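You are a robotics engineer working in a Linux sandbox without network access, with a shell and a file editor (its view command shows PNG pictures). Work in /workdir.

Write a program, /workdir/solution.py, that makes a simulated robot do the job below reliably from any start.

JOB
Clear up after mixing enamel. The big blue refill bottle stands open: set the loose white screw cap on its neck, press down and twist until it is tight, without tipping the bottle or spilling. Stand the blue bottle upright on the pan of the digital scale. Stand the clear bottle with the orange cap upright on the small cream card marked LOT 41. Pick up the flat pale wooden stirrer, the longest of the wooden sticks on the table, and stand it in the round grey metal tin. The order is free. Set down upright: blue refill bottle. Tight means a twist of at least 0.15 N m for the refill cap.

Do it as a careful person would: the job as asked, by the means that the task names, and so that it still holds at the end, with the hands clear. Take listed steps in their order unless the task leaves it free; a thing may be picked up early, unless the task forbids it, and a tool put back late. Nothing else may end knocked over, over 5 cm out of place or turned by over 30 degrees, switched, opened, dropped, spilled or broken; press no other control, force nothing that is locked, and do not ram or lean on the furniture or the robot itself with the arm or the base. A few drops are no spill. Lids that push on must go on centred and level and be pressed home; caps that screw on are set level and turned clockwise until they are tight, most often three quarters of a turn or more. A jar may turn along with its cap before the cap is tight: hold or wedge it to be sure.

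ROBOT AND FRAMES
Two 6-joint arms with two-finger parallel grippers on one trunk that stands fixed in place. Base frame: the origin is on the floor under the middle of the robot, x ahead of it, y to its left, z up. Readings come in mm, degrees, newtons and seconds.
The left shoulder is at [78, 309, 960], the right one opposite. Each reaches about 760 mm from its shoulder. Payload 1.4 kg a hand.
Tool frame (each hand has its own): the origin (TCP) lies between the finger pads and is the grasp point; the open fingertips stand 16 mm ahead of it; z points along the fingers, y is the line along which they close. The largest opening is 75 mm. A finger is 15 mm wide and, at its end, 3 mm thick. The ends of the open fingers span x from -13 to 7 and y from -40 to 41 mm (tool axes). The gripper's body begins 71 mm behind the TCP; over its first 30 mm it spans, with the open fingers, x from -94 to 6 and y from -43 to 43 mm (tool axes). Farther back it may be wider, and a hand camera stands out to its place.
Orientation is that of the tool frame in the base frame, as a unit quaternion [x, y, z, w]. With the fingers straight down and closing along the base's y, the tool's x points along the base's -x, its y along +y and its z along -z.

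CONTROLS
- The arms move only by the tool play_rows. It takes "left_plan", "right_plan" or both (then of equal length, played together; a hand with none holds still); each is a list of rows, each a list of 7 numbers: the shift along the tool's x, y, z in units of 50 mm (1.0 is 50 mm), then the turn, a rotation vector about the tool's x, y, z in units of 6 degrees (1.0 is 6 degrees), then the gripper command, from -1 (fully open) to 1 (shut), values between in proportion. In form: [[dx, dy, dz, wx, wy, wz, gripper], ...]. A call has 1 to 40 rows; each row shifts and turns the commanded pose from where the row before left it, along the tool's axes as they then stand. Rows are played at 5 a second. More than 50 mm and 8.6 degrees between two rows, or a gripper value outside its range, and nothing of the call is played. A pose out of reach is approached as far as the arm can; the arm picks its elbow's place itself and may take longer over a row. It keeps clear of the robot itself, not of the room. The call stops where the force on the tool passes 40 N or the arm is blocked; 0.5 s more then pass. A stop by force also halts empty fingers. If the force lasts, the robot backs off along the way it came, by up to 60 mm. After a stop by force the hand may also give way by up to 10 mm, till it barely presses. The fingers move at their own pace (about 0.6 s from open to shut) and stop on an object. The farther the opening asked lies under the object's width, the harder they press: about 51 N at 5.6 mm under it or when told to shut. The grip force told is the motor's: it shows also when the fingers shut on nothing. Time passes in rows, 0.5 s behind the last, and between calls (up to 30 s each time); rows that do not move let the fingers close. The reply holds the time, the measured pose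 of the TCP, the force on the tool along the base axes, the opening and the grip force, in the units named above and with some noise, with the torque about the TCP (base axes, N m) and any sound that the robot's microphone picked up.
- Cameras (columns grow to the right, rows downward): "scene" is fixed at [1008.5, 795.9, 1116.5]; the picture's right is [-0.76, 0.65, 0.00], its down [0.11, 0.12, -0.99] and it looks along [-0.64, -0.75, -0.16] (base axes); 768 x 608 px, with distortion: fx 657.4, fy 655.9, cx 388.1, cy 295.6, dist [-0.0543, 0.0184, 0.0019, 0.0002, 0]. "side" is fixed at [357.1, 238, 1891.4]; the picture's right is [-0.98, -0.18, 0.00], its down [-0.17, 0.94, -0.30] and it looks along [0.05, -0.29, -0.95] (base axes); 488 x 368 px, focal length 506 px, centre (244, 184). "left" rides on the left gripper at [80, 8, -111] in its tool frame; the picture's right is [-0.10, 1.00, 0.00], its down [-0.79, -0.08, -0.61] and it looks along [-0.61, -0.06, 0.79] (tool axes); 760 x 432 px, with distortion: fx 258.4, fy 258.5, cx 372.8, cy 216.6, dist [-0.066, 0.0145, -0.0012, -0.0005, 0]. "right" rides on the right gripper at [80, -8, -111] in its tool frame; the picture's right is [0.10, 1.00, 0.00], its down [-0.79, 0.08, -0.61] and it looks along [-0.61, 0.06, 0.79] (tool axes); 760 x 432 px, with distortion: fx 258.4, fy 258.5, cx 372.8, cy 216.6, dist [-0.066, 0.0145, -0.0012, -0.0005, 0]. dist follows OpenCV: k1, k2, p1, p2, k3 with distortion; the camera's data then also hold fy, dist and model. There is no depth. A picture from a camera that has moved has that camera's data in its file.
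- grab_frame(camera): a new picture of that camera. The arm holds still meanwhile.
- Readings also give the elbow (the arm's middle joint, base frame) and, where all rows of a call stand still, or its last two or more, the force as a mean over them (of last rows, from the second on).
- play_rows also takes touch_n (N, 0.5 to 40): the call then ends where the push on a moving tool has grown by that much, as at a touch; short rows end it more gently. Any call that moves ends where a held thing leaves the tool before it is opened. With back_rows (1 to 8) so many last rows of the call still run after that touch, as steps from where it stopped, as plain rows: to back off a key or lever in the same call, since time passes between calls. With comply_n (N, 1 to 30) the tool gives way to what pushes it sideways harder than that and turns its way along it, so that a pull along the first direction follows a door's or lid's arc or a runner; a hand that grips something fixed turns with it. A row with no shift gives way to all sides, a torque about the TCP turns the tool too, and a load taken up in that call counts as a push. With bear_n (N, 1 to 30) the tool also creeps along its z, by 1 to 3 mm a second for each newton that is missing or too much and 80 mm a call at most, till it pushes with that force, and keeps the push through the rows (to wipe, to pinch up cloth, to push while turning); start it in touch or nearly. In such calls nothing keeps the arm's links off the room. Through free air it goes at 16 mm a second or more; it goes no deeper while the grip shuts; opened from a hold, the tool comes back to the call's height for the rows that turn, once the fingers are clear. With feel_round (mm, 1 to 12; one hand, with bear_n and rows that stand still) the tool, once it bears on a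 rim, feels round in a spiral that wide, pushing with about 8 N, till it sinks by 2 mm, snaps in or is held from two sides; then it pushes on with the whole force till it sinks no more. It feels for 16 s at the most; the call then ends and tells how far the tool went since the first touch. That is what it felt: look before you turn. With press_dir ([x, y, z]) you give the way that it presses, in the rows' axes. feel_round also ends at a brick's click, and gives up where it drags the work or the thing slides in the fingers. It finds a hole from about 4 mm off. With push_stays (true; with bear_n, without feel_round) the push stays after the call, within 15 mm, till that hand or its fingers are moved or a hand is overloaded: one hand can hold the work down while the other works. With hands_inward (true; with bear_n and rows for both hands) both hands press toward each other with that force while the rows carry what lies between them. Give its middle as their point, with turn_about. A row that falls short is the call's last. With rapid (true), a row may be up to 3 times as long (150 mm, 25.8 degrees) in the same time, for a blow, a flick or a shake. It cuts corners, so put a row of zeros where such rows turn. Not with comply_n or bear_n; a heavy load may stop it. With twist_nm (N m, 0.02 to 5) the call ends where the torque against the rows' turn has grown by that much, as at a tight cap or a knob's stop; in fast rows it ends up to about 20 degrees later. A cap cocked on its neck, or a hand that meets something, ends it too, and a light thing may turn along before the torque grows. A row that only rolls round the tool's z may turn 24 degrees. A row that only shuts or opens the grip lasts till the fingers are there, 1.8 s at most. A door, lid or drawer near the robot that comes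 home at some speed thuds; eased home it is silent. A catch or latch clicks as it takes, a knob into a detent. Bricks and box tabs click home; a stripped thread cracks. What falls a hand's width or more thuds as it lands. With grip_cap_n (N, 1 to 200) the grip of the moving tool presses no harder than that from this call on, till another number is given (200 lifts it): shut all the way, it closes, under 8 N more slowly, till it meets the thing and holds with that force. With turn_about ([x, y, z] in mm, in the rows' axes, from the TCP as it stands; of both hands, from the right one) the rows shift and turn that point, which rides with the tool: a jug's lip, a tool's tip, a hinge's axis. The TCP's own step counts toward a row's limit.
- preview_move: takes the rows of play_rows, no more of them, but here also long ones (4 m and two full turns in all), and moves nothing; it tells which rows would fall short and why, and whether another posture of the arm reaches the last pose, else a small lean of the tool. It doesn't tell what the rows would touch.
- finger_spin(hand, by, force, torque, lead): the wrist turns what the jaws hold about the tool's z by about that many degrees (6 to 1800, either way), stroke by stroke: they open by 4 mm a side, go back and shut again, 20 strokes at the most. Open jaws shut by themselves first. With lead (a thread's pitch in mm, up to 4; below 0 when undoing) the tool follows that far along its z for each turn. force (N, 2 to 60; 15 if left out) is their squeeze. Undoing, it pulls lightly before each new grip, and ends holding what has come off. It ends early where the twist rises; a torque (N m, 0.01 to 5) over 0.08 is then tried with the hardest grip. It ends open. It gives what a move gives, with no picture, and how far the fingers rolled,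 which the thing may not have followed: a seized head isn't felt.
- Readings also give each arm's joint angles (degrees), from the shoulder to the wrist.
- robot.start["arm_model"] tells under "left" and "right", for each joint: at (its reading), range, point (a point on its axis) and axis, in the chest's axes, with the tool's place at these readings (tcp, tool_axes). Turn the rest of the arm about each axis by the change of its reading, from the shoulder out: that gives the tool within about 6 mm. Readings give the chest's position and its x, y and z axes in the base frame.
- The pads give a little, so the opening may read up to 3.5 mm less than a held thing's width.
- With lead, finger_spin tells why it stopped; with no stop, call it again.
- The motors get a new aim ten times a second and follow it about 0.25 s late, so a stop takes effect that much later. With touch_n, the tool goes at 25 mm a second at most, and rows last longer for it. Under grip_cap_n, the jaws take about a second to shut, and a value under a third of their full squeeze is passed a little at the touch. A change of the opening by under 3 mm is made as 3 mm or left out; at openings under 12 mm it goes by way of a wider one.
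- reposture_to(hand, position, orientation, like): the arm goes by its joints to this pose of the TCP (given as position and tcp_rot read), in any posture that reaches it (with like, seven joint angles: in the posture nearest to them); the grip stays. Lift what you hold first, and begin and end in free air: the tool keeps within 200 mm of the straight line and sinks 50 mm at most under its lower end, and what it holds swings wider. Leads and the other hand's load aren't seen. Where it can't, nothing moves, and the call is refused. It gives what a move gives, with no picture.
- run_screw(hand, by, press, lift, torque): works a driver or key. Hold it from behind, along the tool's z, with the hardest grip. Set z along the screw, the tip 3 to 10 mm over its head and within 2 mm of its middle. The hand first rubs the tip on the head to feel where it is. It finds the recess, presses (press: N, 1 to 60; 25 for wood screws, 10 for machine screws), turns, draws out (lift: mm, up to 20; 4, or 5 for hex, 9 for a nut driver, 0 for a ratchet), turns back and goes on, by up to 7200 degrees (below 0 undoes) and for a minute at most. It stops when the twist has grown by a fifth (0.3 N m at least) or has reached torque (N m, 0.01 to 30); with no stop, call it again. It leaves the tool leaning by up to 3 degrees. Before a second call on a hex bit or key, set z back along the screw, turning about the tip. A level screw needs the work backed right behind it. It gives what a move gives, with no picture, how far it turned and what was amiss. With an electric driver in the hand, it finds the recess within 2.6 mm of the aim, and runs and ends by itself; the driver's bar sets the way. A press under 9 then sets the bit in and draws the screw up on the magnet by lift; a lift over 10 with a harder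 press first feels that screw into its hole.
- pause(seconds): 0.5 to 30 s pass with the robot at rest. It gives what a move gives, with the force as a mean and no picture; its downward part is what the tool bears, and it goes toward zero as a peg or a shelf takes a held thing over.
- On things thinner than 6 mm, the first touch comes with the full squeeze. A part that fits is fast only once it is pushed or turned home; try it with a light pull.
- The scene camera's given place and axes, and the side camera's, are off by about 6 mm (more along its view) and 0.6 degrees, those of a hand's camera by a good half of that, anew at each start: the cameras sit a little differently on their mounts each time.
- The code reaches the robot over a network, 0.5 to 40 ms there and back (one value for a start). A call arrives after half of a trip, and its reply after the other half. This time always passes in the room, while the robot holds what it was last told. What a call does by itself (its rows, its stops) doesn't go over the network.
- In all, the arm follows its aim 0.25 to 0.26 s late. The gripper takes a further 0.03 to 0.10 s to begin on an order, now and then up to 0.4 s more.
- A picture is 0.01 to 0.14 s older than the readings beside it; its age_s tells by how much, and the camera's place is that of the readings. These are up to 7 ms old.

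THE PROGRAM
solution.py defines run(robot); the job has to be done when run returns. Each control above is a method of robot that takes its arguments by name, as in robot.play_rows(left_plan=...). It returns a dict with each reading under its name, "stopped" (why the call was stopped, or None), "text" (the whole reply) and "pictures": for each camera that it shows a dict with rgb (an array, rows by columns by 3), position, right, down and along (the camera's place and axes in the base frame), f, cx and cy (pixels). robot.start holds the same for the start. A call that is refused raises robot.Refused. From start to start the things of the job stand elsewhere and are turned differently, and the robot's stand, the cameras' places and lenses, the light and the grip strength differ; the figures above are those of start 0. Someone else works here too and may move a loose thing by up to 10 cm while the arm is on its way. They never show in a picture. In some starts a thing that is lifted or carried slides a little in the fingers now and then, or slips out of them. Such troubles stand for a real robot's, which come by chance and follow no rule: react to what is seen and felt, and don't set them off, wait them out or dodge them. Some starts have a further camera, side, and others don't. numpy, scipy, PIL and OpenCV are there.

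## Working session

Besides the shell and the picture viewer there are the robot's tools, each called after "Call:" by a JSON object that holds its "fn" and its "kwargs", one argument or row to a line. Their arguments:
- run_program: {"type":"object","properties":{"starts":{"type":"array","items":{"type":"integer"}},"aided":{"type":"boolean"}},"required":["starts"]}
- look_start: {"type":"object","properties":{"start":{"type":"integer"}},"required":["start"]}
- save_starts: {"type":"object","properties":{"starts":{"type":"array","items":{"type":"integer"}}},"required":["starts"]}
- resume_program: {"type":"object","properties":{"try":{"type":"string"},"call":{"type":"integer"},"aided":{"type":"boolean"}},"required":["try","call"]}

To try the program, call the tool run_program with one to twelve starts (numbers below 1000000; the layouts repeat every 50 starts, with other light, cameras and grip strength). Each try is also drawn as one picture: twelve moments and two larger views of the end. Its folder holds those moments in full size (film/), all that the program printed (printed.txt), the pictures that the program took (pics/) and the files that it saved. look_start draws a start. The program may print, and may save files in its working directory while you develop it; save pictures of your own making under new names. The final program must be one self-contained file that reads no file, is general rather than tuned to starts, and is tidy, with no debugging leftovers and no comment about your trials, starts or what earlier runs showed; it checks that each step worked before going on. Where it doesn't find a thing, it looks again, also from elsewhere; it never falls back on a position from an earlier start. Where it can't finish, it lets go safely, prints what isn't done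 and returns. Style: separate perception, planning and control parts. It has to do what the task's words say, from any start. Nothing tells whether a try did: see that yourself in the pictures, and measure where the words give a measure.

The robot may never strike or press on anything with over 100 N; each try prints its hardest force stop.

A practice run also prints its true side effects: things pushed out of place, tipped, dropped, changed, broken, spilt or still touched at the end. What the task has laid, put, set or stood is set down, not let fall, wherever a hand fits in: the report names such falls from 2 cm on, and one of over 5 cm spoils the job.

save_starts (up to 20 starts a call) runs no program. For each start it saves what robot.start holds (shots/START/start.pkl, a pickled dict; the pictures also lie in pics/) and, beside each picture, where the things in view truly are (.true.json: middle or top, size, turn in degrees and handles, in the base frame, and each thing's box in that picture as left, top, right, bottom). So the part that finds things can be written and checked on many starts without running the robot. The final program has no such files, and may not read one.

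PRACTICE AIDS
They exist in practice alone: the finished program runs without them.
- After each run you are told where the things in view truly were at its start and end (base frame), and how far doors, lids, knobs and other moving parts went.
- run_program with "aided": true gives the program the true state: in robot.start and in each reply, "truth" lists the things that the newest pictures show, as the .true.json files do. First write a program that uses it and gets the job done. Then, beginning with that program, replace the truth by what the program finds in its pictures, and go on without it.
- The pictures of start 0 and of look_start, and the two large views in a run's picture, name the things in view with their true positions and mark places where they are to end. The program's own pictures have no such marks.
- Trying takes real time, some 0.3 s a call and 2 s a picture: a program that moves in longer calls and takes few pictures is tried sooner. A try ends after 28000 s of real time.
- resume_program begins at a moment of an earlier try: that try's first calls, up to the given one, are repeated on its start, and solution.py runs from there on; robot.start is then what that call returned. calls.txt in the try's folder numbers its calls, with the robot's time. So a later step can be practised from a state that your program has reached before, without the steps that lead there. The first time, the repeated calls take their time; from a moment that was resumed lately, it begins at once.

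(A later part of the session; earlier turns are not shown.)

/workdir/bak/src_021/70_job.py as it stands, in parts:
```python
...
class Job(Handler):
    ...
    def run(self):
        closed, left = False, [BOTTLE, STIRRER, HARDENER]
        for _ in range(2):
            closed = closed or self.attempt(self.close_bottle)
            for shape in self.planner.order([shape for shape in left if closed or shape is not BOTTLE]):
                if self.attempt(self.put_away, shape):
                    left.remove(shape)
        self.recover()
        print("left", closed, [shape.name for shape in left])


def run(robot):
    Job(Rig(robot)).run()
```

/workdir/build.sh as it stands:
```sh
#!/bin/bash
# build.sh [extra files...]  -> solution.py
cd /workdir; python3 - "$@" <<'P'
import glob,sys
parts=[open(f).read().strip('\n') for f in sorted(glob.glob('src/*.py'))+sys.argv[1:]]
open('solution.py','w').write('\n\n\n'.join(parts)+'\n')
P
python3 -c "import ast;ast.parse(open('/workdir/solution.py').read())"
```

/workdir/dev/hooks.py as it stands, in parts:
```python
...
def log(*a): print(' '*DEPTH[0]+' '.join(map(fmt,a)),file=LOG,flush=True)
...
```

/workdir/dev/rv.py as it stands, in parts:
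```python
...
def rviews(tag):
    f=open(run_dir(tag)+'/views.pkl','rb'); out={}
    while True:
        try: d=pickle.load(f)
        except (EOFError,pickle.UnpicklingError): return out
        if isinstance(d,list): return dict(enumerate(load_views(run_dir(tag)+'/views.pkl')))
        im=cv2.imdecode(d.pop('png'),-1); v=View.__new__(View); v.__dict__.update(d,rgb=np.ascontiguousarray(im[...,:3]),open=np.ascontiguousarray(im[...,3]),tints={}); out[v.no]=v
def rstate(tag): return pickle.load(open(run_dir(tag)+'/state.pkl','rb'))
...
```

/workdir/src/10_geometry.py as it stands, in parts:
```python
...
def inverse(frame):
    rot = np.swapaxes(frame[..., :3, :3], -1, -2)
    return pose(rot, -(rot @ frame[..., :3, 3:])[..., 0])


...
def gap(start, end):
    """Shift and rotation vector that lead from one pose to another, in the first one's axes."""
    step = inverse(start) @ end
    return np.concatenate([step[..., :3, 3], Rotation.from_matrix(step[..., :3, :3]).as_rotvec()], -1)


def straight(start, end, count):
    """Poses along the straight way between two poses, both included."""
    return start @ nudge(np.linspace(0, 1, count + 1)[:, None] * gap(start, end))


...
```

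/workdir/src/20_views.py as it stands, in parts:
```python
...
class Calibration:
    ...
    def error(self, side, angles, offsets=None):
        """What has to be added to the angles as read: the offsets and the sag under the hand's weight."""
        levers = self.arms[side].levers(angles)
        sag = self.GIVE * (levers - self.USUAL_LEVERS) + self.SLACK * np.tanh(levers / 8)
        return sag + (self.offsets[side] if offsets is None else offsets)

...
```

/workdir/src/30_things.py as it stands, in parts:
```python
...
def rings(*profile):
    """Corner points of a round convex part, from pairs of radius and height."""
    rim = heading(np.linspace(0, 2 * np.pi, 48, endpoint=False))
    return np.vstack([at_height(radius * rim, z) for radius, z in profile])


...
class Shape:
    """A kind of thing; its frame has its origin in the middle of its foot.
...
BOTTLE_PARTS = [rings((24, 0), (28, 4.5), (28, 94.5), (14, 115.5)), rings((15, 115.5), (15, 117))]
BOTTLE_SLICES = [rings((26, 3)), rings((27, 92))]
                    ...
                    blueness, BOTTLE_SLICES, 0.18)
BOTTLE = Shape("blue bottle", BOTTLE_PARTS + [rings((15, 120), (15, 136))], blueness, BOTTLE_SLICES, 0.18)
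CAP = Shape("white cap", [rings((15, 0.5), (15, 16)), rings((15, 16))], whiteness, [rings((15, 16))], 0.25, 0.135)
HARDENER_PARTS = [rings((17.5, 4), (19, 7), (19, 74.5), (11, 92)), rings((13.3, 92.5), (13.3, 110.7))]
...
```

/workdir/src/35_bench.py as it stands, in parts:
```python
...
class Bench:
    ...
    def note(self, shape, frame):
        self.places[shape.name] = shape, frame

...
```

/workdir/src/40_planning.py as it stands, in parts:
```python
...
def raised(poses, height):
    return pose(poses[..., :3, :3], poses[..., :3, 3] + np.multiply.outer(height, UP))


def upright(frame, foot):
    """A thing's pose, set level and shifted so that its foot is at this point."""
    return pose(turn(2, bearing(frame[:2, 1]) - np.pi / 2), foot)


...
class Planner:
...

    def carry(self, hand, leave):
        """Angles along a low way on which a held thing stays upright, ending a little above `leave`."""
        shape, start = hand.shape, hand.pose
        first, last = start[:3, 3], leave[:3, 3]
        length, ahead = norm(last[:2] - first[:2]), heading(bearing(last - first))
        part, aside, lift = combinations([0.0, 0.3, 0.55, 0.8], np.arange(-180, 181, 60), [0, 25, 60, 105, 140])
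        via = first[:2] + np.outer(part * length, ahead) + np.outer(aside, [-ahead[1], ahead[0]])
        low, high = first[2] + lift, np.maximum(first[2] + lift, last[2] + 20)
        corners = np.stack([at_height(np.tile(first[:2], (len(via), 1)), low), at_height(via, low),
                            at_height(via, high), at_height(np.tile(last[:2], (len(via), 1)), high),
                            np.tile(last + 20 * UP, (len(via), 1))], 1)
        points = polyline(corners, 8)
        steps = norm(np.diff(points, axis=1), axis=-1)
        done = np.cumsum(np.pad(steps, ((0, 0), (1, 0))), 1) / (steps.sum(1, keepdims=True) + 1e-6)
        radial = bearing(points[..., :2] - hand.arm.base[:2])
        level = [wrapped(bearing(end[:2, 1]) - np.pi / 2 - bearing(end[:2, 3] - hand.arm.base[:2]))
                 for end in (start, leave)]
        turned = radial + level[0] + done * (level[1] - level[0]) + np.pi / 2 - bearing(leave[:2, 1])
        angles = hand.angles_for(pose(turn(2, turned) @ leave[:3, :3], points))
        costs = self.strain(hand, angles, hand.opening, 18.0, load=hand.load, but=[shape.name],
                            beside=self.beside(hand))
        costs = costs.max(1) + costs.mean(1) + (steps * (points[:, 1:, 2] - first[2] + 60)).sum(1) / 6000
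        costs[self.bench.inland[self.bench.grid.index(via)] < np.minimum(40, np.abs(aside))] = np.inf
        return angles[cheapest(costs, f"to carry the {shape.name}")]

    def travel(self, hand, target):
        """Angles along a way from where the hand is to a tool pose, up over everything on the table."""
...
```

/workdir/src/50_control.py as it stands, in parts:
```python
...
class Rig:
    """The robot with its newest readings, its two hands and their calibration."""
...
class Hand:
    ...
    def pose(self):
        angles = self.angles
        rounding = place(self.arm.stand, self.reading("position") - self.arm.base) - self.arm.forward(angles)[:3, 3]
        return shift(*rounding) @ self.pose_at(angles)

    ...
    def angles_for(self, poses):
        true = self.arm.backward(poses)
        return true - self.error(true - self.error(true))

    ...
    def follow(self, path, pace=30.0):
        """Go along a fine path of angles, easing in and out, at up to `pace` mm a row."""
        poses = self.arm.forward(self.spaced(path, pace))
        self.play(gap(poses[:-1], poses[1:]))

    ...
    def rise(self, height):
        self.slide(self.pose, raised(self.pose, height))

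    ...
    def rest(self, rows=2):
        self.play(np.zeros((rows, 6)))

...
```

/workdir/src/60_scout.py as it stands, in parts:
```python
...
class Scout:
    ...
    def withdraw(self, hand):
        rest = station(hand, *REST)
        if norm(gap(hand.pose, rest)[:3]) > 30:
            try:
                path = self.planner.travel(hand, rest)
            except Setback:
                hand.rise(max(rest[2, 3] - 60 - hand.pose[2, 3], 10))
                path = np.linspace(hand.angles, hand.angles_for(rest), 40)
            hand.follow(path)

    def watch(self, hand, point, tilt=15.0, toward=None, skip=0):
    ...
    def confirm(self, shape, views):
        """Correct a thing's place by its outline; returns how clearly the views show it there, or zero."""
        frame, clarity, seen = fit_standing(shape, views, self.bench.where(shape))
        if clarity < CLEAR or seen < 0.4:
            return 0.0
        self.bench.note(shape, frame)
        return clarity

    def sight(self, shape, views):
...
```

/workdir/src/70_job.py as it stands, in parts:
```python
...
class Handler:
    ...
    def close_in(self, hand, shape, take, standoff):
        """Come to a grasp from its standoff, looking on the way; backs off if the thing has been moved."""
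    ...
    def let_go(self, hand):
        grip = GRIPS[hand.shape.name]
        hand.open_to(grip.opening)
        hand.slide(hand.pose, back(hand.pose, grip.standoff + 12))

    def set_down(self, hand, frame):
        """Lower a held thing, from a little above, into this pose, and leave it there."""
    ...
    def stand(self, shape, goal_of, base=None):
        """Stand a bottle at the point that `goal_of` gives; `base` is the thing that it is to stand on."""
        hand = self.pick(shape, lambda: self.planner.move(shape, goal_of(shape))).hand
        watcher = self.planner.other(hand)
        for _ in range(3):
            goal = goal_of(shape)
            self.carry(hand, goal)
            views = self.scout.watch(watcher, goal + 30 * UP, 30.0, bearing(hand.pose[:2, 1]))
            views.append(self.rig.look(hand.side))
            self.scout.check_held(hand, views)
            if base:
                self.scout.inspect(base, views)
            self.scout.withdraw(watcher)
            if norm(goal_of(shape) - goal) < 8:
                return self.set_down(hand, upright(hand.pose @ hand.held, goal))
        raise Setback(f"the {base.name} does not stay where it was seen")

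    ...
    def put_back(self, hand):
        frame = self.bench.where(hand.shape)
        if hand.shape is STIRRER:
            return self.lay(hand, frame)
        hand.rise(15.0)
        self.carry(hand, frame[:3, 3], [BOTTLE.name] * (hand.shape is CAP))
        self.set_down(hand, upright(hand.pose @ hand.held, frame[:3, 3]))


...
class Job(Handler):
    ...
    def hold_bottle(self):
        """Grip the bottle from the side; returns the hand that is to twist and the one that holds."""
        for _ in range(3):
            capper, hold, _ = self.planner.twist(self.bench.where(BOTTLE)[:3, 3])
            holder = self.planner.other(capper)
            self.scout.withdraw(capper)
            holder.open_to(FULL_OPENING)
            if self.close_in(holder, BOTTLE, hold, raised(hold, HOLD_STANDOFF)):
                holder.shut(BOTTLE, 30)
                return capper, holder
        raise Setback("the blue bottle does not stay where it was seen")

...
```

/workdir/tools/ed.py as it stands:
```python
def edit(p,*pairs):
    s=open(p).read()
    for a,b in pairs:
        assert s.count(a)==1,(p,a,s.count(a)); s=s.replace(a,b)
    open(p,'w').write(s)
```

```bash
cd /workdir && cat > /tmp/e.py <<'E'
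import sys; sys.path.insert(0,'tools')
from ed import edit
edit('src/30_things.py',
('''BOTTLE = Shape("blue bottle", BOTTLE_PARTS + [rings((15, 120), (15, 136))], blueness, BOTTLE_SLICES, 0.18)
''','''LOOSE_BOTTLE = Shape("blue bottle", BOTTLE_PARTS + [rings((15, 122.5), (15, 138.5))], blueness, BOTTLE_SLICES, 0.18)
BOTTLE = Shape("blue bottle", BOTTLE_PARTS + [rings((15, 120), (15, 136))], blueness, BOTTLE_SLICES, 0.18)
'''))
edit('src/40_planning.py',
('''    def carry(self, hand, leave):
''','''    def landing(self, hand, goal):
        """The pose in which to leave a held round thing at a point: as upright as the arm's reach allows."""
        frame = hand.pose @ hand.held
        frames = straight(upright(frame, goal), pose(frame[:3, :3], goal), 4)
        leeway = hand.arm.leeway(hand.angles_for(frames @ inverse(hand.held)))
        return frames[np.argmax(np.minimum(leeway, 3))]

    def carry(self, hand, leave):
'''))
edit('src/60_scout.py',
('''        if norm(gap(hand.pose, rest)[:3]) > 30:
            try:
                path = self.planner.travel(hand, rest)
            except Setback:
                hand.rise(max(rest[2, 3] - 60 - hand.pose[2, 3], 10))
                path = np.linspace(hand.angles, hand.angles_for(rest), 40)
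            hand.follow(path)
''','''        for _ in range(2):
            if norm(gap(hand.pose, rest)[:3]) < 30:
                return
            try:
                path = self.planner.travel(hand, rest)
            except Setback:
                hand.rise(max(rest[2, 3] - 60 - hand.pose[2, 3], 10))
                path = np.linspace(hand.angles, hand.angles_for(rest), 40)
            with suppress(Shortfall):
                return hand.follow(path)
'''))
edit('src/70_job.py',
('''        self.bench.note(shape, frame)
        self.let_go(hand)
''','''        self.bench.note(shape, upright(frame, frame[:3, 3]))
        self.let_go(hand)
'''),
('return self.set_down(hand, upright(hand.pose @ hand.held, goal))','return self.set_down(hand, self.planner.landing(hand, goal))'),
('self.set_down(hand, upright(hand.pose @ hand.held, frame[:3, 3]))','self.set_down(hand, self.planner.landing(hand, frame[:3, 3]))'),
('self.close_in(holder, BOTTLE, hold,','self.close_in(holder, LOOSE_BOTTLE, hold,'))
E
python3 /tmp/e.py && diff -r bak/src_032 src | grep -c '^[<>]' && cat src/35_bench.py && grep -n "is BOTTLE\|is not BOTTLE\|OPEN_BOTTLE" src/*.py
```

```text
23
# ======================================================================================
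# Perception: the table top and whatever else stands on it
# ======================================================================================

UNSEEN_HEIGHT = 150.0
Goal = namedtuple("Goal", "base point tolerance")
GOALS = {
    BOTTLE.name: Goal(SCALE, (-18, 0, 18), 25.0),
    HARDENER.name: Goal(CARD, (0, 0, 0.5), 18.0),
    STIRRER.name: Goal(TIN, (0, 0, 3), None),
}


def bare_table(views, grid, level):
    """For each view, the cells where its specks match those of another view: bare table."""
    points, slopes = at_height(grid.points(), level), []
    for view in views:
        shade, shown = view.sample(points, view.tinted(creaminess))
        shown &= norm(points[..., :2] - view.eye[:2], axis=-1) < 2.6 * (view.eye[2] - level)
        down, across = np.gradient(cv2.GaussianBlur(shade, (0, 0), 0.7))
        slope = (down + 1j * across).astype(np.complex64)
        slopes.append(slope / (np.abs(slope) + 0.003) * shown)
    bare = np.zeros((len(views),) + grid.shape, np.uint8)
    for a, first in enumerate(views):
        for b, second in enumerate(views[:a]):
            if norm(first.eye - second.eye) > 40:
                alike = cv2.blur((slopes[a] * slopes[b].conj()).real, (9, 9))
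                both = slopes[a] * slopes[b]
                one_way = np.hypot(cv2.blur(both.real, (9, 9)), cv2.blur(both.imag, (9, 9)))
                alike = ((alike - 0.6 * one_way) > 0.42).astype(np.uint8)
                alike = cv2.morphologyEx(alike, cv2.MORPH_OPEN, np.ones((5, 5), np.uint8))
                bare[a] |= alike
                bare[b] |= alike
    disc = cv2.getStructuringElement(cv2.MORPH_ELLIPSE, (11, 11))
    return np.array([cv2.erode(cv2.dilate(seen, np.ones((3, 3))), disc, borderValue=0) for seen in bare])


def table_outline(bare, grid):
    """The corners of the convex table top, as far as it was seen."""
    seen = cv2.morphologyEx(bare.max(0), cv2.MORPH_CLOSE, np.ones((15, 15), np.uint8))
    _, labels, stats, _ = cv2.connectedComponentsWithStats(seen)
    cells = np.argwhere(labels == 1 + stats[1:, cv2.CC_STAT_AREA].argmax()).astype(np.int32)
    return grid.xy(cv2.convexHull(cells)[:, 0])


class Bench:
    """Where the job's things are, and how much room the rest of the table leaves."""

    EXTENT = ([-100, -850], [950, 850])
    CELL = 6.0
    OVERSIZE = 6.0

    def __init__(self, views, level, bases):
        self.level, self.bases = level, np.array(bases)[:, :2]
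        self.grid = Grid(*self.EXTENT, self.CELL)
        self.places = {}
        fine = Grid(*self.EXTENT, 2.0)
        bare = bare_table(views, fine, level)
        self.top = table_outline(bare, fine)
        self.heights = self.carved(views, bare, fine)
        self.inland = ndimage.distance_transform_edt(self.grid.filled(self.top), self.CELL)
        self.field = None

    def carved(self, views, bare, fine):
        """How tall something may be on each cell, given that no sight line to bare table is blocked."""
        heights, xy = np.full(self.grid.shape, UNSEEN_HEIGHT), self.grid.points()
        for view, seen in zip(views, bare):
            above = view.eye[2] - self.level
            for z in np.arange(0.0, UNSEEN_HEIGHT, 3.0):
                behind = view.eye[:2] + (xy - view.eye[:2]) * above / (above - z)
                heights[(heights > z) & (seen[fine.index(behind)] > 0)] = z
        return heights

    def map_clutter(self):
        """Turn the heights, less what the things found explain, into distances to the clutter."""
        xy, heights = self.grid.points(), self.heights.copy()
        for shape, frame in self.places.values():
            heights[shape.distance(frame, at_height(xy, self.level)) < 14 + shape.height / 8] = 0
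        hull = self.grid.filled(np.vstack([self.top, self.bases])) > 0
        heights[hull & (self.inland < 20) & (ndimage.distance_transform_edt(hull, self.CELL) > 30)] = 0
        heights[~hull & (norm(xy[..., None, :] - self.bases, axis=-1).min(-1) > 450)] = 400
        heights = ndimage.grey_opening(heights, size=(3, 3))
        heights[(xy[..., 0] < 172) & (np.abs(xy[..., 1]) < 440)] = 120
        heights[norm(xy, axis=-1) < 60] = 400
        self.clutter = heights
        free = np.arange(1, 60) * self.CELL > heights[..., None]
        self.field = ndimage.distance_transform_edt(free, self.CELL).astype(np.float32) + self.OVERSIZE

    def note(self, shape, frame):
        self.places[shape.name] = shape, frame

    def forget(self, shape):
        self.places.pop(shape.name, None)

    @contextmanager
    def supposing(self):
        """Whatever is noted meanwhile is forgotten afterwards."""
        places = dict(self.places)
        try:
            yield
        finally:
            self.places = places

    def goal(self, shape):
        """Where the foot of a thing is to stand in the end."""
        base, point, _ = GOALS[shape.name]
        return place(self.where(base), point)

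    def supports(self, shape):
        """The raised things on which a loose thing may come to rest, with the levels of their tops."""
        tops = {} if shape in (SCALE, CARD, TIN) else {SCALE.name: SCALE.height}
        if shape is CAP:
            tops[BOTTLE.name] = NECK_HEIGHT
        return [(*self.places[name], self.level + top) for name, top in tops.items() if name in self.places]

    def screens(self, shape, level):
        """The corners of the tall things that may hide a low one at this level."""
        return [place(frame, other.points) for name, (other, frame) in self.places.items()
                if name != shape.name and shape.height < 30 < frame[2, 3] + other.height - level]

    def ground(self, shape, xy):
        """The level on which a loose thing rests at this place."""
        return max([level for base, frame, level in self.supports(shape)
                    if base.distance(frame, at_height(xy, frame[2, 3])) < 0], default=self.level)

    def where(self, shape):
        if shape.name not in self.places:
            raise Setback(f"the {shape.name} was not found")
        return self.places[shape.name][1]

    def room(self, points, but=()):
        """How far points are from the clutter and from the things, but for those named."""
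        layer = np.clip(np.rint((points[..., 2] - self.level) / self.CELL) - 1, 0, self.field.shape[2] - 1)
        room = self.field[(*self.grid.index(points), layer.astype(int))]
        for name, (shape, frame) in self.places.items():
            if name not in but:
                room = np.minimum(room, shape.distance(frame, points))
        return room
src/30_things.py:120:OPEN_BOTTLE = Shape("blue bottle", BOTTLE_PARTS + [rings((11.7, 117), (11.7, 133)), rings((10.3, 133))],
src/60_scout.py:36:        for shape in (SCALE, OPEN_BOTTLE, HARDENER, TIN, CAP, CARD, STIRRER):
src/70_job.py:148:            self.scout.inspect(OPEN_BOTTLE, views)
src/70_job.py:214:        capped = neck_covered(self.scout.inspect(OPEN_BOTTLE), self.bench.where(BOTTLE))
src/70_job.py:215:        shape = BOTTLE if capped else OPEN_BOTTLE
src/70_job.py:288:            due = [shape for shape in things if closed or shape is not BOTTLE]
```

```bash
cd /workdir && cat > /tmp/t.py <<'E'
import sys; sys.path.insert(0,'dev')
from rv import *
D=rstate('033_start3343'); S_=D['states'][518]
class R: start=D['start']
rig=Rig(R); rig.calibration.__dict__.update(D['cal']); rig.calibration.offsets=S_['offsets']
for s,h in rig.hands.items(): h.arm.stand=D['stands'][s]
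h=rig.hands['right']; held=S_['hands']['right'][2]
V=rviews('033_start3343'); P=V[92].note['hands']['right'][0]
fr=P@held; goal=np.array([613.6,-20,778.2])
frames=straight(upright(fr,goal),pose(fr[:3,:3],goal),4)
for up in (0,16):
    a=h.angles_for(raised(frames@inverse(held),up)); print(degrees(a[:,2]), h.arm.leeway(a))
print(degrees(h.angles_for(P)), degrees(h.error(h.angles_for(P))))
E
python3 /tmp/t.py
```

```text
[-0.7 14.4 22.  27.5 32.1] [-7.3  0.2  4.   6.8  9.1]
[-2.4  4.  17.  23.8 29. ] [-8.2 -5.   1.5  4.9  7.5]
[26.5 61.7 27.3 51.1 -0.5 -0.5] [ 0.1  0.9  0.1 -0.8 -0.6  1.1]
```

```bash
cd /workdir && cat > /tmp/e.py <<'E'
import sys; sys.path.insert(0,'tools')
from ed import edit
edit('src/40_planning.py',
('''        leeway = hand.arm.leeway(hand.angles_for(frames @ inverse(hand.held)))
        return frames[np.argmax(np.minimum(leeway, 3))]
''','''        leeway = hand.arm.leeway(hand.angles_for(raised(frames @ inverse(hand.held), 16.0)))
        return frames[np.argmax(np.minimum(leeway, 2))]
'''))
E
python3 /tmp/e.py && ./build.sh dev/hooks.py && grep -n -A7 "def landing" solution.py && awk 'length>120' src/*.py | wc -l
```

```text
1149:    def landing(self, hand, goal):
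1150-        """The pose in which to leave a held round thing at a point: as upright as the arm's reach allows."""
1151-        frame = hand.pose @ hand.held
1152-        frames = straight(upright(frame, goal), pose(frame[:3, :3], goal), 4)
1153-        leeway = hand.arm.leeway(hand.angles_for(raised(frames @ inverse(hand.held), 16.0)))
1154-        return frames[np.argmax(np.minimum(leeway, 2))]
1155-
1156-    def carry(self, hand, leave):
0
```

Call:
{"fn": "run_program", "kwargs": {
  "starts": [3950,4051,4155,4264,4379,4493,4502,4657],
  "aided": true
}}

```text
start 3950: the program ran to its end; ended at 552 s after 461 calls; force stops 0; side effects: none; picture: runs/034_start3950/film.png
truly, at the start (base frame, mm): blue refill bottle middle [446.0, 132.0, 826.0], turned -4.0 degrees; digital scale pan top [612.0, -20.0, 778.0], turned 90.0 degrees; hardener bottle middle [378.0, -255.0, 814.0], turned -133.0 degrees; lot card middle [416.0, -76.0, 760.0], turned 148.0 degrees; wooden stirrer middle [620.0, -330.0, 762.0], turned 90.0 degrees; stick tin middle [659.0, -176.0, 795.0], turned -31.0 degrees; bottle cap middle [378.0, -255.0, 864.0], turned -133.0 degrees; bottle cap middle [665.0, 380.0, 852.0], turned 90.0 degrees
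truly, at the end (base frame, mm): blue refill bottle middle [615.0, -25.0, 844.0], turned -10.0 degrees; digital scale pan top [612.0, -20.0, 778.0], turned 90.0 degrees; hardener bottle middle [416.0, -75.0, 815.0], turned -109.0 degrees; lot card middle [416.0, -76.0, 760.0], turned 148.0 degrees; wooden stirrer middle [643.0, -184.0, 833.0], turned -13.0 degrees; stick tin middle [659.0, -176.0, 795.0], turned -31.0 degrees
truly, parts that move: digital scale tare button slides from 0 (shut) to 2 (open) mm: -0 at the start, -0 to -0 on the way, -0 at the end; spray button slides from 0 (shut) to 5 (open) mm: -0 at the start, -0 to -0 on the way, -0 at the end
The job is done.

start 4051: the program ran to its end; ended at 550 s after 451 calls; force stops 0; side effects: none; picture: runs/034_start4051/film.png
truly, at the start (base frame, mm): blue refill bottle middle [397.0, -97.0, 826.0], turned -171.0 degrees; digital scale pan top [383.0, -412.0, 778.0], turned 45.0 degrees; hardener bottle middle [166.0, -466.0, 814.0], turned -17.0 degrees; lot card middle [269.0, -255.0, 760.0], turned -150.0 degrees; wooden stirrer middle [170.0, -636.0, 762.0], turned 45.0 degrees; stick tin middle [334.0, -594.0, 795.0], turned -68.0 degrees; bottle cap middle [166.0, -466.0, 864.0], turned -17.0 degrees; digital scale middle [396.0, -424.0, 769.0], turned 45.0 degrees; digital scale tare button middle [496.0, -446.0, 779.0], slid to -0.0 (shut 0.0, open 2.0); refill cap middle [516.0, -247.0, 768.0], turned 45.0 degrees; spray button middle [651.0, -458.0, 861.0], slid to -0.0 (shut 0.0, open 5.0)
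truly, at the end (base frame, mm): blue refill bottle middle [384.0, -413.0, 844.0], turned 137.0 degrees; digital scale pan top [383.0, -412.0, 778.0], turned 45.0 degrees; hardener bottle middle [268.0, -254.0, 815.0], turned 54.0 degrees; lot card middle [269.0, -255.0, 760.0], turned -150.0 degrees; wooden stirrer middle [350.0, -595.0, 825.0], turned 88.0 degrees; stick tin middle [334.0, -594.0, 795.0], turned -68.0 degrees; refill cap middle [384.0, -413.0, 906.0], turned 108.0 degrees; bottle cap middle [268.0, -254.0, 865.0], turned 54.0 degrees; digital scale middle [396.0, -424.0, 769.0], turned 45.0 degrees; digital scale tare button middle [496.0, -446.0, 779.0], slid to -0.0 (shut 0.0, open 2.0); cigarette butt middle [201.0, -753.0, 767.0], turned -65.0 degrees; lump of char middle [217.0, -775.0, 767.0], turned 45.0 degrees; black ashtray middle [225.0, -795.0, 774.0], turned 44.0 degrees; twisted foil scrap middle [220.0, -804.0, 768.0], turned 45.0 degrees; twisted foil scrap middle [207.0, -819.0, 769.0], turned 45.0 degrees
truly, parts that move: digital scale tare button slides from 0 (shut) to 2 (open) mm: -0 at the start, -0 to -0 on the way, -0 at the end; spray button slides from 0 (shut) to 5 (open) mm: -0 at the start, -0 to -0 on the way, -0 at the end
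The job is done.

start 4155: the program ran to its end; ended at 499 s after 418 calls; force stops 0; side effects: none; picture: runs/034_start4155/film.png
truly, at the start (base frame, mm): blue refill bottle middle [389.0, 115.0, 826.0], turned -7.0 degrees; digital scale pan top [512.0, -20.0, 778.0], turned 90.0 degrees; hardener bottle middle [320.0, -344.0, 814.0], turned 28.0 degrees; lot card middle [403.0, -207.0, 760.0], turned -13.0 degrees; wooden stirrer middle [520.0, -330.0, 762.0], turned 90.0 degrees; stick tin middle [539.0, -212.0, 795.0], turned 121.0 degrees; bottle cap middle [320.0, -344.0, 864.0], turned 28.0 degrees; bottle cap middle [565.0, 380.0, 852.0], turned 90.0 degrees; black enamel bottle middle [565.0, 380.0, 808.0], turned 90.0 degrees; bottle cap middle [625.0, 435.0, 852.0], turned 90.0 degrees; bottle cap middle [620.0, 325.0, 852.0], turned 90.0 degrees; refill cap middle [490.0, 190.0, 768.0], turned 90.0 degrees; digital scale middle [530.0, -20.0, 769.0], turned 90.0 degrees; white enamel bottle middle [625.0, 435.0, 808.0], turned 90.0 degrees; yellow enamel bottle middle [620.0, 325.0, 808.0], turned 90.0 degrees
truly, at the end (base frame, mm): blue refill bottle middle [512.0, -21.0, 844.0], turned -27.0 degrees; digital scale pan top [512.0, -20.0, 778.0], turned 90.0 degrees; hardener bottle middle [403.0, -206.0, 815.0], turned 54.0 degrees; lot card middle [403.0, -207.0, 760.0], turned -13.0 degrees; wooden stirrer middle [538.0, -206.0, 834.0], turned -150.0 degrees; stick tin middle [539.0, -212.0, 795.0], turned 121.0 degrees; bottle cap middle [403.0, -206.0, 865.0], turned 54.0 degrees; bottle cap middle [565.0, 380.0, 852.0], turned 90.0 degrees; black enamel bottle middle [565.0, 380.0, 808.0], turned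 90.0 degrees; bottle cap middle [625.0, 435.0, 852.0], turned 90.0 degrees; bottle cap middle [620.0, 325.0, 852.0], turned 90.0 degrees; white enamel bottle middle [625.0, 435.0, 808.0], turned 90.0 degrees
truly, parts that move: spray button slides from 0 (shut) to 5 (open) mm: -0 at the start, -0 to -0 on the way, -0 at the end; digital scale tare button slides from 0 (shut) to 2 (open) mm: -0 at the start, -0 to -0 on the way, -0 at the end
The job is done.

start 4264: the program ran to its end; ended at 573 s after 460 calls; force stops 0; side effects: none; picture: runs/034_start4264/film.png
truly, at the start (base frame, mm): blue refill bottle middle [324.0, 180.0, 826.0], turned 68.0 degrees; digital scale pan top [512.0, 30.0, 778.0], turned 90.0 degrees; hardener bottle middle [265.0, -258.0, 814.0], turned 157.0 degrees; lot card middle [314.0, -42.0, 760.0], turned 123.0 degrees; wooden stirrer middle [520.0, -280.0, 762.0], turned 90.0 degrees; stick tin middle [543.0, -241.0, 795.0], turned 96.0 degrees; bottle cap middle [265.0, -258.0, 864.0], turned 157.0 degrees; refill cap middle [490.0, 240.0, 768.0], turned 90.0 degrees; digital scale middle [530.0, 30.0, 769.0], turned 90.0 degrees; digital scale tare button middle [616.0, 85.0, 779.0], slid to -0.0 (shut 0.0, open 2.0)
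truly, at the end (base frame, mm): blue refill bottle middle [514.0, 28.0, 844.0], turned 52.0 degrees; digital scale pan top [512.0, 30.0, 778.0], turned 90.0 degrees; hardener bottle middle [313.0, -41.0, 815.0], turned -169.0 degrees; lot card middle [314.0, -42.0, 760.0], turned 123.0 degrees; wooden stirrer middle [549.0, -256.0, 824.0], turned -161.0 degrees; stick tin middle [543.0, -241.0, 795.0], turned 96.0 degrees; bottle cap middle [565.0, 430.0, 852.0], turned 90.0 degrees; black enamel bottle middle [565.0, 430.0, 808.0], turned 90.0 degrees; bottle cap middle [625.0, 485.0, 852.0], turned 90.0 degrees
truly, parts that move: digital scale tare button slides from 0 (shut) to 2 (open) mm: -0 at the start, -0 to -0 on the way, -0 at the end; spray button slides from 0 (shut) to 5 (open) mm: -0 at the start, -0 to -0 on the way, -0 at the end
The job is done.

start 4379: the program ran to its end; ended at 656 s after 601 calls; force stops 1, the hardest at 42 N; side effects: none; picture: runs/034_start4379/film.png
truly, at the start (base frame, mm): blue refill bottle middle [395.0, -119.0, 826.0], turned 167.0 degrees; digital scale pan top [419.0, -376.0, 778.0], turned 45.0 degrees; hardener bottle middle [202.0, -419.0, 814.0], turned -84.0 degrees; lot card middle [229.0, -290.0, 760.0], turned 134.0 degrees; wooden stirrer middle [205.0, -601.0, 762.0], turned 45.0 degrees; stick tin middle [335.0, -594.0, 795.0], turned -88.0 degrees; bottle cap middle [202.0, -419.0, 864.0], turned -84.0 degrees; digital scale middle [431.0, -389.0, 769.0], turned 45.0 degrees; digital scale tare button middle [531.0, -411.0, 779.0], slid to -0.0 (shut 0.0, open 2.0); refill cap middle [551.0, -212.0, 768.0], turned 45.0 degrees; spray button middle [687.0,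 -423.0, 861.0], slid to -0.0 (shut 0.0, open 5.0); thinner spray bottle middle [687.0, -423.0, 805.0], turned -15.0 degrees
truly, at the end (base frame, mm): blue refill bottle middle [420.0, -377.0, 844.0], turned 126.0 degrees; digital scale pan top [419.0, -376.0, 778.0], turned 45.0 degrees; hardener bottle middle [227.0, -294.0, 815.0], turned -26.0 degrees; lot card middle [229.0, -290.0, 760.0], turned 134.0 degrees; wooden stirrer middle [341.0, -579.0, 825.0], turned 161.0 degrees; stick tin middle [335.0, -594.0, 795.0], turned -88.0 degrees; bottle cap middle [227.0, -294.0, 865.0], turned -26.0 degrees; refill cap middle [420.0, -377.0, 906.0], turned 112.0 degrees; digital scale middle [431.0, -389.0, 769.0], turned 45.0 degrees; cigarette butt middle [236.0, -718.0, 767.0], turned -65.0 degrees; lump of char middle [252.0, -740.0, 767.0], turned 45.0 degrees; black ashtray middle [260.0, -760.0, 774.0], turned 44.0 degrees; digital scale tare button middle [531.0, -411.0, 779.0], slid to -0.0 (shut 0.0, open 2.0); twisted foil scrap middle [255.0, -768.0, 768.0], turned 45.0 degrees; twisted foil scrap middle [242.0, -784.0, 769.0], turned 45.0 degrees; twisted foil scrap middle [261.0, -804.0, 768.0], turned 45.0 degrees
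truly, parts that move: digital scale tare button slides from 0 (shut) to 2 (open) mm: -0 at the start, -0 to -0 on the way, -0 at the end; spray button slides from 0 (shut) to 5 (open) mm: -0 at the start, -0 to -0 on the way, -0 at the end
Setback: the right arm was stopped: stopped in row 1 (right hand): the force on the tool passed its limit at 42 N (the readings are from after the stop); the commanded pose is now the measured one.
Setback: the clear bottle is not in its place.
The job is done.

start 4493: the program ran to its end; ended at 576 s after 486 calls; force stops 0; side effects: none; picture: runs/034_start4493/film.png
truly, at the start (base frame, mm): blue refill bottle middle [457.0, 185.0, 826.0], turned -171.0 degrees; digital scale pan top [612.0, -20.0, 778.0], turned 90.0 degrees; hardener bottle middle [425.0, -290.0, 814.0], turned 10.0 degrees; lot card middle [432.0, -91.0, 760.0], turned -177.0 degrees; wooden stirrer middle [620.0, -330.0, 762.0], turned 90.0 degrees; stick tin middle [647.0, -186.0, 795.0], turned 173.0 degrees; bottle cap middle [425.0, -290.0, 864.0], turned 10.0 degrees; bottle cap middle [665.0, 380.0, 852.0], turned 90.0 degrees; black enamel bottle middle [665.0, 380.0, 808.0], turned 90.0 degrees
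truly, at the end (base frame, mm): blue refill bottle middle [615.0, -20.0, 844.0], turned 157.0 degrees; digital scale pan top [612.0, -20.0, 778.0], turned 90.0 degrees; hardener bottle middle [432.0, -89.0, 815.0], turned 39.0 degrees; lot card middle [432.0, -91.0, 760.0], turned -177.0 degrees; wooden stirrer middle [636.0, -174.0, 824.0], turned 44.0 degrees; stick tin middle [647.0, -186.0, 795.0], turned 173.0 degrees; bottle cap middle [432.0, -89.0, 865.0], turned 39.0 degrees
truly, parts that move: digital scale tare button slides from 0 (shut) to 2 (open) mm: -0 at the start, -0 to -0 on the way, -0 at the end; spray button slides from 0 (shut) to 5 (open) mm: -0 at the start, -0 to -0 on the way, -0 at the end
The job is done.

start 4502: the program ran to its end; ended at 685 s after 579 calls; force stops 0; side effects: none; picture: runs/034_start4502/film.png
truly, at the start (base frame, mm): blue refill bottle middle [340.0, 120.0, 826.0], turned 6.0 degrees; digital scale pan top [512.0, 30.0, 778.0], turned 90.0 degrees; hardener bottle middle [282.0, -235.0, 814.0], turned 95.0 degrees; lot card middle [309.0, -34.0, 760.0], turned 7.0 degrees; wooden stirrer middle [520.0, -280.0, 762.0], turned 90.0 degrees; stick tin middle [625.0, -183.0, 795.0], turned -75.0 degrees; bottle cap middle [282.0, -235.0, 864.0], turned 95.0 degrees; refill cap middle [490.0, 240.0, 768.0], turned 90.0 degrees; digital scale middle [530.0, 30.0, 769.0], turned 90.0 degrees; digital scale tare button middle [616.0, 85.0, 779.0], slid to -0.0 (shut 0.0, open 2.0)
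truly, at the end (base frame, mm): blue refill bottle middle [515.0, 33.0, 844.0], turned -16.0 degrees; digital scale pan top [512.0, 30.0, 778.0], turned 90.0 degrees; hardener bottle middle [308.0, -35.0, 815.0], turned 124.0 degrees; lot card middle [309.0, -34.0, 760.0], turned 7.0 degrees; wooden stirrer middle [612.0, -174.0, 828.0], turned -8.0 degrees; stick tin middle [625.0, -183.0, 795.0], turned -75.0 degrees; black enamel bottle middle [565.0, 430.0, 808.0], turned 90.0 degrees; bottle cap middle [620.0, 375.0, 852.0], turned 90.0 degrees
truly, parts that move: digital scale tare button slides from 0 (shut) to 2 (open) mm: -0 at the start, -0 to -0 on the way, -0 at the end; spray button slides from 0 (shut) to 5 (open) mm: -0 at the start, -0 to -0 on the way, -0 at the end
Setback: no arm finds room to twist the cap.
The job is done.

start 4657: the program ran to its end; ended at 639 s after 528 calls; force stops 0; side effects: none; picture: runs/034_start4657/film.png
truly, at the start (base frame, mm): blue refill bottle middle [444.0, 310.0, 826.0], turned -142.0 degrees; digital scale pan top [562.0, 80.0, 778.0], turned 90.0 degrees; hardener bottle middle [378.0, -154.0, 814.0], turned -44.0 degrees; lot card middle [349.0, 69.0, 760.0], turned -17.0 degrees; wooden stirrer middle [570.0, -230.0, 762.0], turned 90.0 degrees; stick tin middle [689.0, -116.0, 795.0], turned 72.0 degrees; bottle cap middle [378.0, -154.0, 864.0], turned -44.0 degrees; bottle cap middle [615.0, 480.0, 852.0], turned 90.0 degrees; digital scale middle [580.0, 80.0, 769.0], turned 90.0 degrees; black enamel bottle middle [615.0, 480.0, 808.0], turned 90.0 degrees; refill cap middle [540.0, 290.0, 768.0], turned 90.0 degrees
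truly, at the end (base frame, mm): blue refill bottle middle [565.0, 78.0, 844.0], turned -168.0 degrees; digital scale pan top [562.0, 80.0, 778.0], turned 90.0 degrees; hardener bottle middle [348.0, 70.0, 815.0], turned -17.0 degrees; lot card middle [349.0, 69.0, 760.0], turned -17.0 degrees; wooden stirrer middle [685.0, -114.0, 834.0], turned -105.0 degrees; stick tin middle [689.0, -116.0, 795.0], turned 72.0 degrees; bottle cap middle [348.0, 70.0, 865.0], turned -17.0 degrees; bottle cap middle [615.0, 480.0, 852.0], turned 90.0 degrees
truly, parts that move: digital scale tare button slides from 0 (shut) to 2 (open) mm: -0 at the start, -0 to -0 on the way, -0 at the end; spray button slides from 0 (shut) to 5 (open) mm: -0 at the start, -0 to -0 on the way, -0 at the end
The job is done.
```

```bash
cd /workdir; python3 tools/sl.py 034; grep -n -B32 -A22 '^ *STOP' runs/034_start4379/log.txt | cut -c1-230
```

```text
034_start3950 
  close_bottle seat_cap held4.4/0@0.26 low7 held0.6/0@0.26 low-2 tighten_cap stroke(n18 0.06) stroke(n16 0.10 0.21 0.26 0.23 0.51) capz120.2 t2 
  put_away blue held0.7/0@0.32 low-0 
  put_away clear held0.9/0@0.19 held1.0/0@0.23 low-0 
  put_away stirrer sc4.1 cf0.04/1.0 SHIFTED stirrer (v65) 94.72 MOVED sc4.2 low3 held2.5/0@0.32 in_tin v74 0.65  review blue review stirrer in_tin v76 0.50  review clear recover 
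  END calls 461 time 551.70 cpu 49.53 MB 451
034_start4051 
  close_bottle seat_cap held1.4/0@0.37 low-1 tighten_cap stroke(n18 0.07) *SHORT (right hand out of reach, approached as far as the arm can: row 1 (row 1: the arm can't take that pose f* stroke(n16 0.11 0.22 0.29 0.29 0.41) capz120.1 t1 
  put_away stirrer sc10.5 cf0.03/1.0 SHIFTED stirrer (v39) 67.02 MOVED sc16.2 low-0 held2.4/0@0.32 in_tin v48 0.93  
  put_away blue held1.2/0@0.32 low-2 
  put_away clear held0.6/0@0.38 low-1 review blue review stirrer in_tin v81 0.54  review clear recover 
  END calls 451 time 549.50 cpu 58.63 MB 476
034_start4155 
  close_bottle seat_cap held0.5/0@0.23 low8 held0.5/0@0.23 low-2 tighten_cap stroke(n18 0.03) *SHORT (left hand out of reach, approached as far as the arm can: row 1 (row 1: the arm can't take that pose fr* stroke(n16 0.13 0.21 0.30 0.28 0.53) capz119.8 t1 
  put_away clear held1.0/0@0.27 low-1 
  put_away stirrer sc0.4 low-1 held1.5/0@0.38 in_tin v58 0.78  
  put_away blue held0.9/0@0.33 low0 review blue review stirrer in_tin v72 0.45  review clear recover 
  END calls 418 time 499.00 cpu 50.01 MB 447
034_start4264 
  close_bottle stand blue bottle f # held0.6/0@0.37 low-0 seat_cap held1.2/0@0.29 low-1 tighten_cap stroke(n18 0.07) stroke(n17 0.20 0.30 0.38 0.36 0.55) capz120.0 t2 
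  put_away clear held1.1/0@0.23 low-1 
  put_away stirrer sc1.0 low-2 held0.9/0@0.51 in_tin v66 1.13  
  put_away blue held0.7/0@0.36 low-0 review blue review stirrer in_tin v80 0.86  review clear recover 
  END calls 460 time 572.70 cpu 54.36 MB 454
034_start4379 
  close_bottle seat_cap held1.0/0@0.28 low8 held0.6/0@0.32 low-2 tighten_cap stroke(n18 0.04) stroke(n16 0.08 0.21 0.27 0.29 0.49) capz121.2 t1 
  put_away stirrer sc7.6 low1 held3.5/1@0.28 in_tin v46 0.55  
  put_away clear held1.5/0@0.30 *STOP stopped in row 1 (right hand): the force on the tool passed its limit at 42 N (the readings are from afte* **! lower the right arm was stopped: stopped in row 1 (right hand): the force on the tool passed its limit at 42 N (the readings are from after the stop** recover put_back held19.0/0@0.11 held11.9/9@0.13 held2.8/0@0.13 low-14 
  put_away blue held1.1/0@0.37 low-2 review blue review stirrer in_tin v82 0.15  in_tin v83 1.31  review clear **! review the clear bottle is not in its place** recover 
  put_away clear held2.6/0@0.32 low-3 review blue review stirrer in_tin v100 0.17  in_tin v101 1.30  review clear recover 
  END calls 601 time 655.90 cpu 60.60 MB 390
034_start4493 
  close_bottle stand blue bottle f # held1.0/0@0.40 low-2 seat_cap held0.7/0@0.31 low-2 tighten_cap stroke(n18 0.05) stroke(n15 0.06 0.07 0.19 0.31 0.48) capz119.8 t1 
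  put_away blue held2.1/0@0.32 cf0.22/1.2 low-0 *SHORT (right hand out of reach, approached as far as the arm can: row 1 (row 1: the arm can't take that pose f* 
  put_away clear held7.1/4@0.35 held1.8/0@0.18 low-7 
  put_away stirrer sc1.6 low-1 held2.0/0@0.30 in_tin v78 1.21  review blue review stirrer in_tin v80 0.32  review clear recover 
  END calls 486 time 576.30 cpu 51.61 MB 407
034_start4502 
  close_bottle stand blue bottle f # held0.5/0@0.39 low-0 seat_cap held1.0/0@0.27 low8 held0.6/0@0.33 low-2 tighten_cap **! hold_bottle no arm finds room to twist the cap** recover 
  put_away clear held5.9/3@0.36 held2.7/0@0.27 low-6 
  put_away stirrer sc1.5 low-1 held1.3/0@0.30 in_tin v59 1.23  review stirrer in_tin v60 0.37  review clear 
  close_bottle stand blue bottle f # held1.5/0@0.28 low-1 tighten_cap stroke(n18 0.06) stroke(n16 0.08 0.17 0.29 0.38 0.73) capz120.3 t1 
  put_away blue held1.2/0@0.35 low-1 review blue review stirrer in_tin v99 0.32  review clear recover 
  END calls 579 time 684.90 cpu 60.38 MB 417
034_start4657 
  close_bottle stand blue bottle f # held0.7/0@0.43 low-1 seat_cap held1.1/0@0.30 low-3 tighten_cap stroke(n18 0.06) stroke(n15 0.07 0.16 0.20 0.29 0.46) capz120.8 t1 
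  put_away blue held0.6/0@0.42 low-1 
  put_away stirrer sc5.5 cf0.03/1.0 SHIFTED stirrer (v61) 89.54 MOVED sc7.6 low-1 lay low-1 low0 held1.6/0@0.41 in_tin v74 1.12  
  put_away clear held0.8/0@0.27 low-0 review blue review stirrer in_tin v88 0.79  review clear recover 
  END calls 528 time 638.60 cpu 60.12 MB 423
297-   look left v58  TRUE [230.0, -289.0, 835.0] tilt 0 yaw -26.0
298-  < watch = (v58) 
299-  look right v59  TRUE [230.0, -289.0, 835.0] tilt 0 yaw -26.0
300-  held clear bottle (v58 v59) <231.3 -289.8 783.1|-0.4 -0.0 y48> -> <231.5 -289.3 781.7|-0.4 -0.0 y48> 0.30 (0.30 0.29 0.30 0.29 0.30) TRUE [230.0, -289.0, 835.0] tilt 0 yaw -26.0
301-  > inspect card (v58 v59) #344 t408 c45
302-   fit card (v58 v59) <230.0 -290.7 761.9|0.0 0.0 y44> -> <230.0 -290.7 761.9|0.0 0.0 y44> 0.51 1.47 TRUE [229.0, -290.0, 760.0] tilt 0 yaw 134.0
303-  < inspect = (v58 v59) 
304-  > withdraw left #344 t408 c45
305-  > set_down right <230.0 -290.7 762.4|0.0 0.0 y48> #345 t414 c45
306-   < move_to <228.8 -292.0 838.5|-7.0 -7.7 y-132> = None <229.6 -292.5 838.7|-7.0 -7.8 y-132> F[0, 1, 0] M[-0.01, 0.04, -0.05] w35.7/19
307-    slide <229.0 -292.6 836.8|-7.2 -7.8 y-132> F[1, 0, 1] M[-0.04, 0.03, 0.01] w35.7/19 
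308-    slide <229.0 -292.2 833.3|-7.3 -7.8 y-132> F[0, 0, 1] M[0.01, 0.01, 0.01] w35.7/19 
309-    slide <229.4 -292.1 830.2|-7.2 -7.8 y-132> F[0, 0, 1] M[-0.03, 0.03, 0.0] w35.7/19 
310-    slide <229.0 -292.3 827.2|-7.1 -7.8 y-132> F[2, 0, 1] M[-0.01, 0.04, 0.04] w35.7/19 
311-    slide <228.4 -292.1 824.2|-7.1 -7.8 y-132> F[0, -1, 1] M[-0.02, 0.05, 0.01] w35.7/19 
312-    slide <228.0 -292.9 822.8|-7.1 -7.8 y-132> F[-3, 1, 3] M[0.09, -0.02, -0.04] w35.7/19 
313-    slide <228.6 -292.8 822.6|-6.9 -7.9 y-132> F[-3, -1, 7] M[0.18, -0.18, 0.01] w35.7/19 
314-    slide <228.8 -292.6 822.3|-7.0 -8.0 y-132> F[-1, 0, 11] M[0.15, -0.23, 0.03] w35.7/19 
315-    slide <228.9 -292.3 822.1|-7.2 -8.2 y-132> F[-1, 1, 13] M[0.14, -0.26, 0.06] w35.7/19 
316-    slide <229.0 -292.1 821.9|-7.1 -8.4 y-131> F[-1, 0, 14] M[0.23, -0.12, 0.0] w35.7/19 
317-    slide <229.0 -292.3 821.6|-7.4 -8.7 y-131> F[0, 2, 18] M[0.24, -0.26, 0.06] w35.7/19 
318-    slide <228.9 -292.7 819.3|-7.7 -8.9 y-131> F[1, 2, 20] M[0.15, -0.02, 0.02] w35.7/19 
319-    slide <228.8 -292.8 818.8|-7.4 -8.8 y-131> F[3, 5, 21] M[0.1, -0.08, -0.03] w35.7/19 
320-    slide <228.2 -293.1 814.4|-7.1 -8.7 y-131> F[2, 3, 18] M[0.21, 0.06, -0.06] w35.9/19 
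321-    slide <228.3 -293.5 813.2|-7.1 -8.2 y-132> F[2, 4, 20] M[0.14, -0.1, -0.02] w35.7/19 
322-    slide <228.1 -293.7 810.6|-7.2 -8.0 y-132> F[2, 4, 21] M[0.23, 0.01, -0.06] w35.9/20 
323-    slide <228.2 -293.4 810.5|-7.2 -8.0 y-132> F[0, 1, 26] M[0.45, -0.55, 0.09] w35.7/20 
324-    slide <226.9 -293.8 810.2|-7.4 -8.1 y-131> F[1, 2, 28] M[0.61, -0.5, -0.02] w35.9/19 
325-    slide <225.7 -294.4 808.9|-7.8 -8.3 y-132> F[0, 2, 30] M[0.62, -0.53, 0.06] w35.9/19 
326-    slide <224.9 -294.5 808.4|-8.1 -8.4 y-132> F[1, 2, 32] M[0.74, -0.67, 0.04] w35.9/19 
327-    slide <224.9 -294.2 808.3|-8.1 -8.4 y-132> F[1, 2, 33] M[0.64, -0.75, 0.17] w35.9/19 
328-    slide <225.0 -294.2 808.3|-8.1 -8.7 y-132> F[1, 1, 37] M[0.83, -0.69, 0.05] w36.0/20 
329:    STOP stopped in row 1 (right hand): the force on the tool passed its limit at 42 N (the readings are from after the stop); the commanded pose is now the measured one time: 432.9
330-left_position: [220.0, 452.0, 1015.3]
331-left_tcp_rot: [-0.39, 0.921, 0.017, 0.003]
332-left_wrist_force: [0.6, -0.3, -0.4]
333-left_ft_torque: [0.03, -0.02, 0.0]
334-left_gripper_width: 74.6
335-left_grip_force: 0.0
336-left_joint angles: [-42.8, -2.1, 0.0, 98.5, 82.7, 91.8, 3.1]
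337-left_elbow: [68.0, 307.1, 122
338-   ! lower the right arm was stopped: stopped in row 1 (right hand): the force on the tool passed its limit at 42 N (the readings are from after the stop); the commanded pose is now the measured one
339-  ! set_down the right arm was stopped: stopped in row 1 (right hand): the force on the tool passed its limit at 42 N (the readings are from after the stop); the commanded pose is now the measured one
340- ! stand the right arm was stopped: stopped in row 1 (right hand): the force on the tool passed its limit at 42 N (the readings are from after the stop); the commanded pose is now the measured one
341-! put_away the right arm was stopped: stopped in row 1 (right hand): the force on the tool passed its limit at 42 N (the readings are from after the stop); the commanded pose is now the measured one
342-> recover #370 t433 c45
343- slide <217.9 453.5 1016.1|1.6 2.1 y-135> F[1, 0, -1] M[0.01, 0.0, 0.0] w74.6/0 | <222.5 -296.5 812.0|-8.8 -9.5 y-131> F[0, 0, 4] M[0.07, -0.06, 0.01] w35.7/19
344- > withdraw left #371 t434 c45
345- > put_back right #371 t434 c45
346-  slide <222.7 -295.2 820.8|-8.4 -9.1 y-131> F[-1, 0, -3] M[-0.04, -0.02, 0.02] w35.7/19 
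347-  > carry right [ 202.5 -418.9  761.9] () #372 t435 c45
348-   slide <222.9 -294.4 845.1|-6.8 -7.5 y-132> F[0, 2, -3] M[-0.03, -0.04, -0.03] w35.7/19 
349-   look right v60  TRUE [224.0, -290.0, 848.0] tilt 1 yaw -26.0
350-   held clear bottle (v60) <223.8 -292.6 784.8|-0.1 -0.2 y49> -> <225.6 -292.6 765.9|-0.1 -0.2 y49> 0.11 (0.01 0.37 0.39 0.11 0.11) TRUE [224.0, -290.0, 848.0] tilt 1 yaw -26.0
351-   carried right 23 24 25 25 <221.8 -308.9 846.8|-7.8 -6.6 y-139> F[1, 2, -3] M[-0.04, -0.02, 0.01] w35.7/20
```

```bash
cd /workdir && cat > dev/lowstat.py <<'E'
import glob,re,collections
import numpy as np
def nums(s): return [float(x) for x in re.findall(r'-?\d+\.?\d*',s)]
R=collections.defaultdict(list)
for d in sorted(glob.glob('runs/02[6-9]*')+glob.glob('runs/03*')):
    try: L=open(d+'/log.txt').read().splitlines()
    except FileNotFoundError: continue
    for i,l in enumerate(L):
        s=l.strip()
        if s.startswith('< lower'):
            j=i-1; rows=[]
            while L[j].strip().startswith(('slide','SHORT')):
                t=L[j].strip(); j-=1
                if t.startswith('slide'): rows.append((nums(t.split('|')[0])[2],nums(t.split('F')[1].split(']')[0])[2],nums(t.split(' w')[1])[0]))
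            rows=np.array(rows[::-1][:-1]); w=rows[0,2]
            kind='blue' if w>50 else 'clear' if 33<w<42 else 'cap' if 25<w<31 and '12.00' in s else 'stick'
            end=rows[-1,0]; free=rows[rows[:,0]>end+4]
            R[kind].append((free[:,1].max() if len(free) else -9,rows[:,1].max(),d[5:],i))
for k,v in R.items():
    a=np.array([x[:2] for x in v]); print(k,len(v),'free',np.percentile(a[:,0],[5,50,90,97,100]),'end',np.percentile(a[:,1],[0,5,50,90,100]))
    print('   ',sorted(v)[-4:])
E
python3 dev/lowstat.py
```

```text
stick 112 free [1. 2. 3. 3. 3.] end [ 5.  5.  7. 12. 20.]
    [(np.float64(3.0), np.float64(11.0), '032_start2028', 281), (np.float64(3.0), np.float64(12.0), '031_start2433', 173), (np.float64(3.0), np.float64(12.0), '034_start4502', 285), (np.float64(3.0), np.float64(15.0), '033_start3545', 344)]
clear 61 free [0. 1. 2. 3. 4.] end [ 5.  5.  7. 12. 17.]
    [(np.float64(2.0), np.float64(16.0), '027_start20', 243), (np.float64(3.0), np.float64(5.0), '028_start6', 347), (np.float64(3.0), np.float64(15.0), '034_start4379', 388), (np.float64(4.0), np.float64(7.0), '027_start35', 396)]
blue 106 free [-2. -1.  0.  1. 24.] end [-1.  0.  5.  8. 32.]
    [(np.float64(1.0), np.float64(6.0), '034_start4493', 61), (np.float64(1.0), np.float64(7.0), '027_start6', 57), (np.float64(1.0), np.float64(8.0), '029_start9', 56), (np.float64(24.0), np.float64(32.0), '030_start1421', 71)]
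cap 96 free [2.   2.   3.   4.15 8.  ] end [ 4.   4.   8.5 11.  13. ]
    [(np.float64(4.0), np.float64(11.0), '031_start2534', 175), (np.float64(5.0), np.float64(9.0), '030_start1117', 142), (np.float64(6.0), np.float64(6.0), '031_start2231', 141), (np.float64(8.0), np.float64(8.0), '034_start4657', 137)]
```

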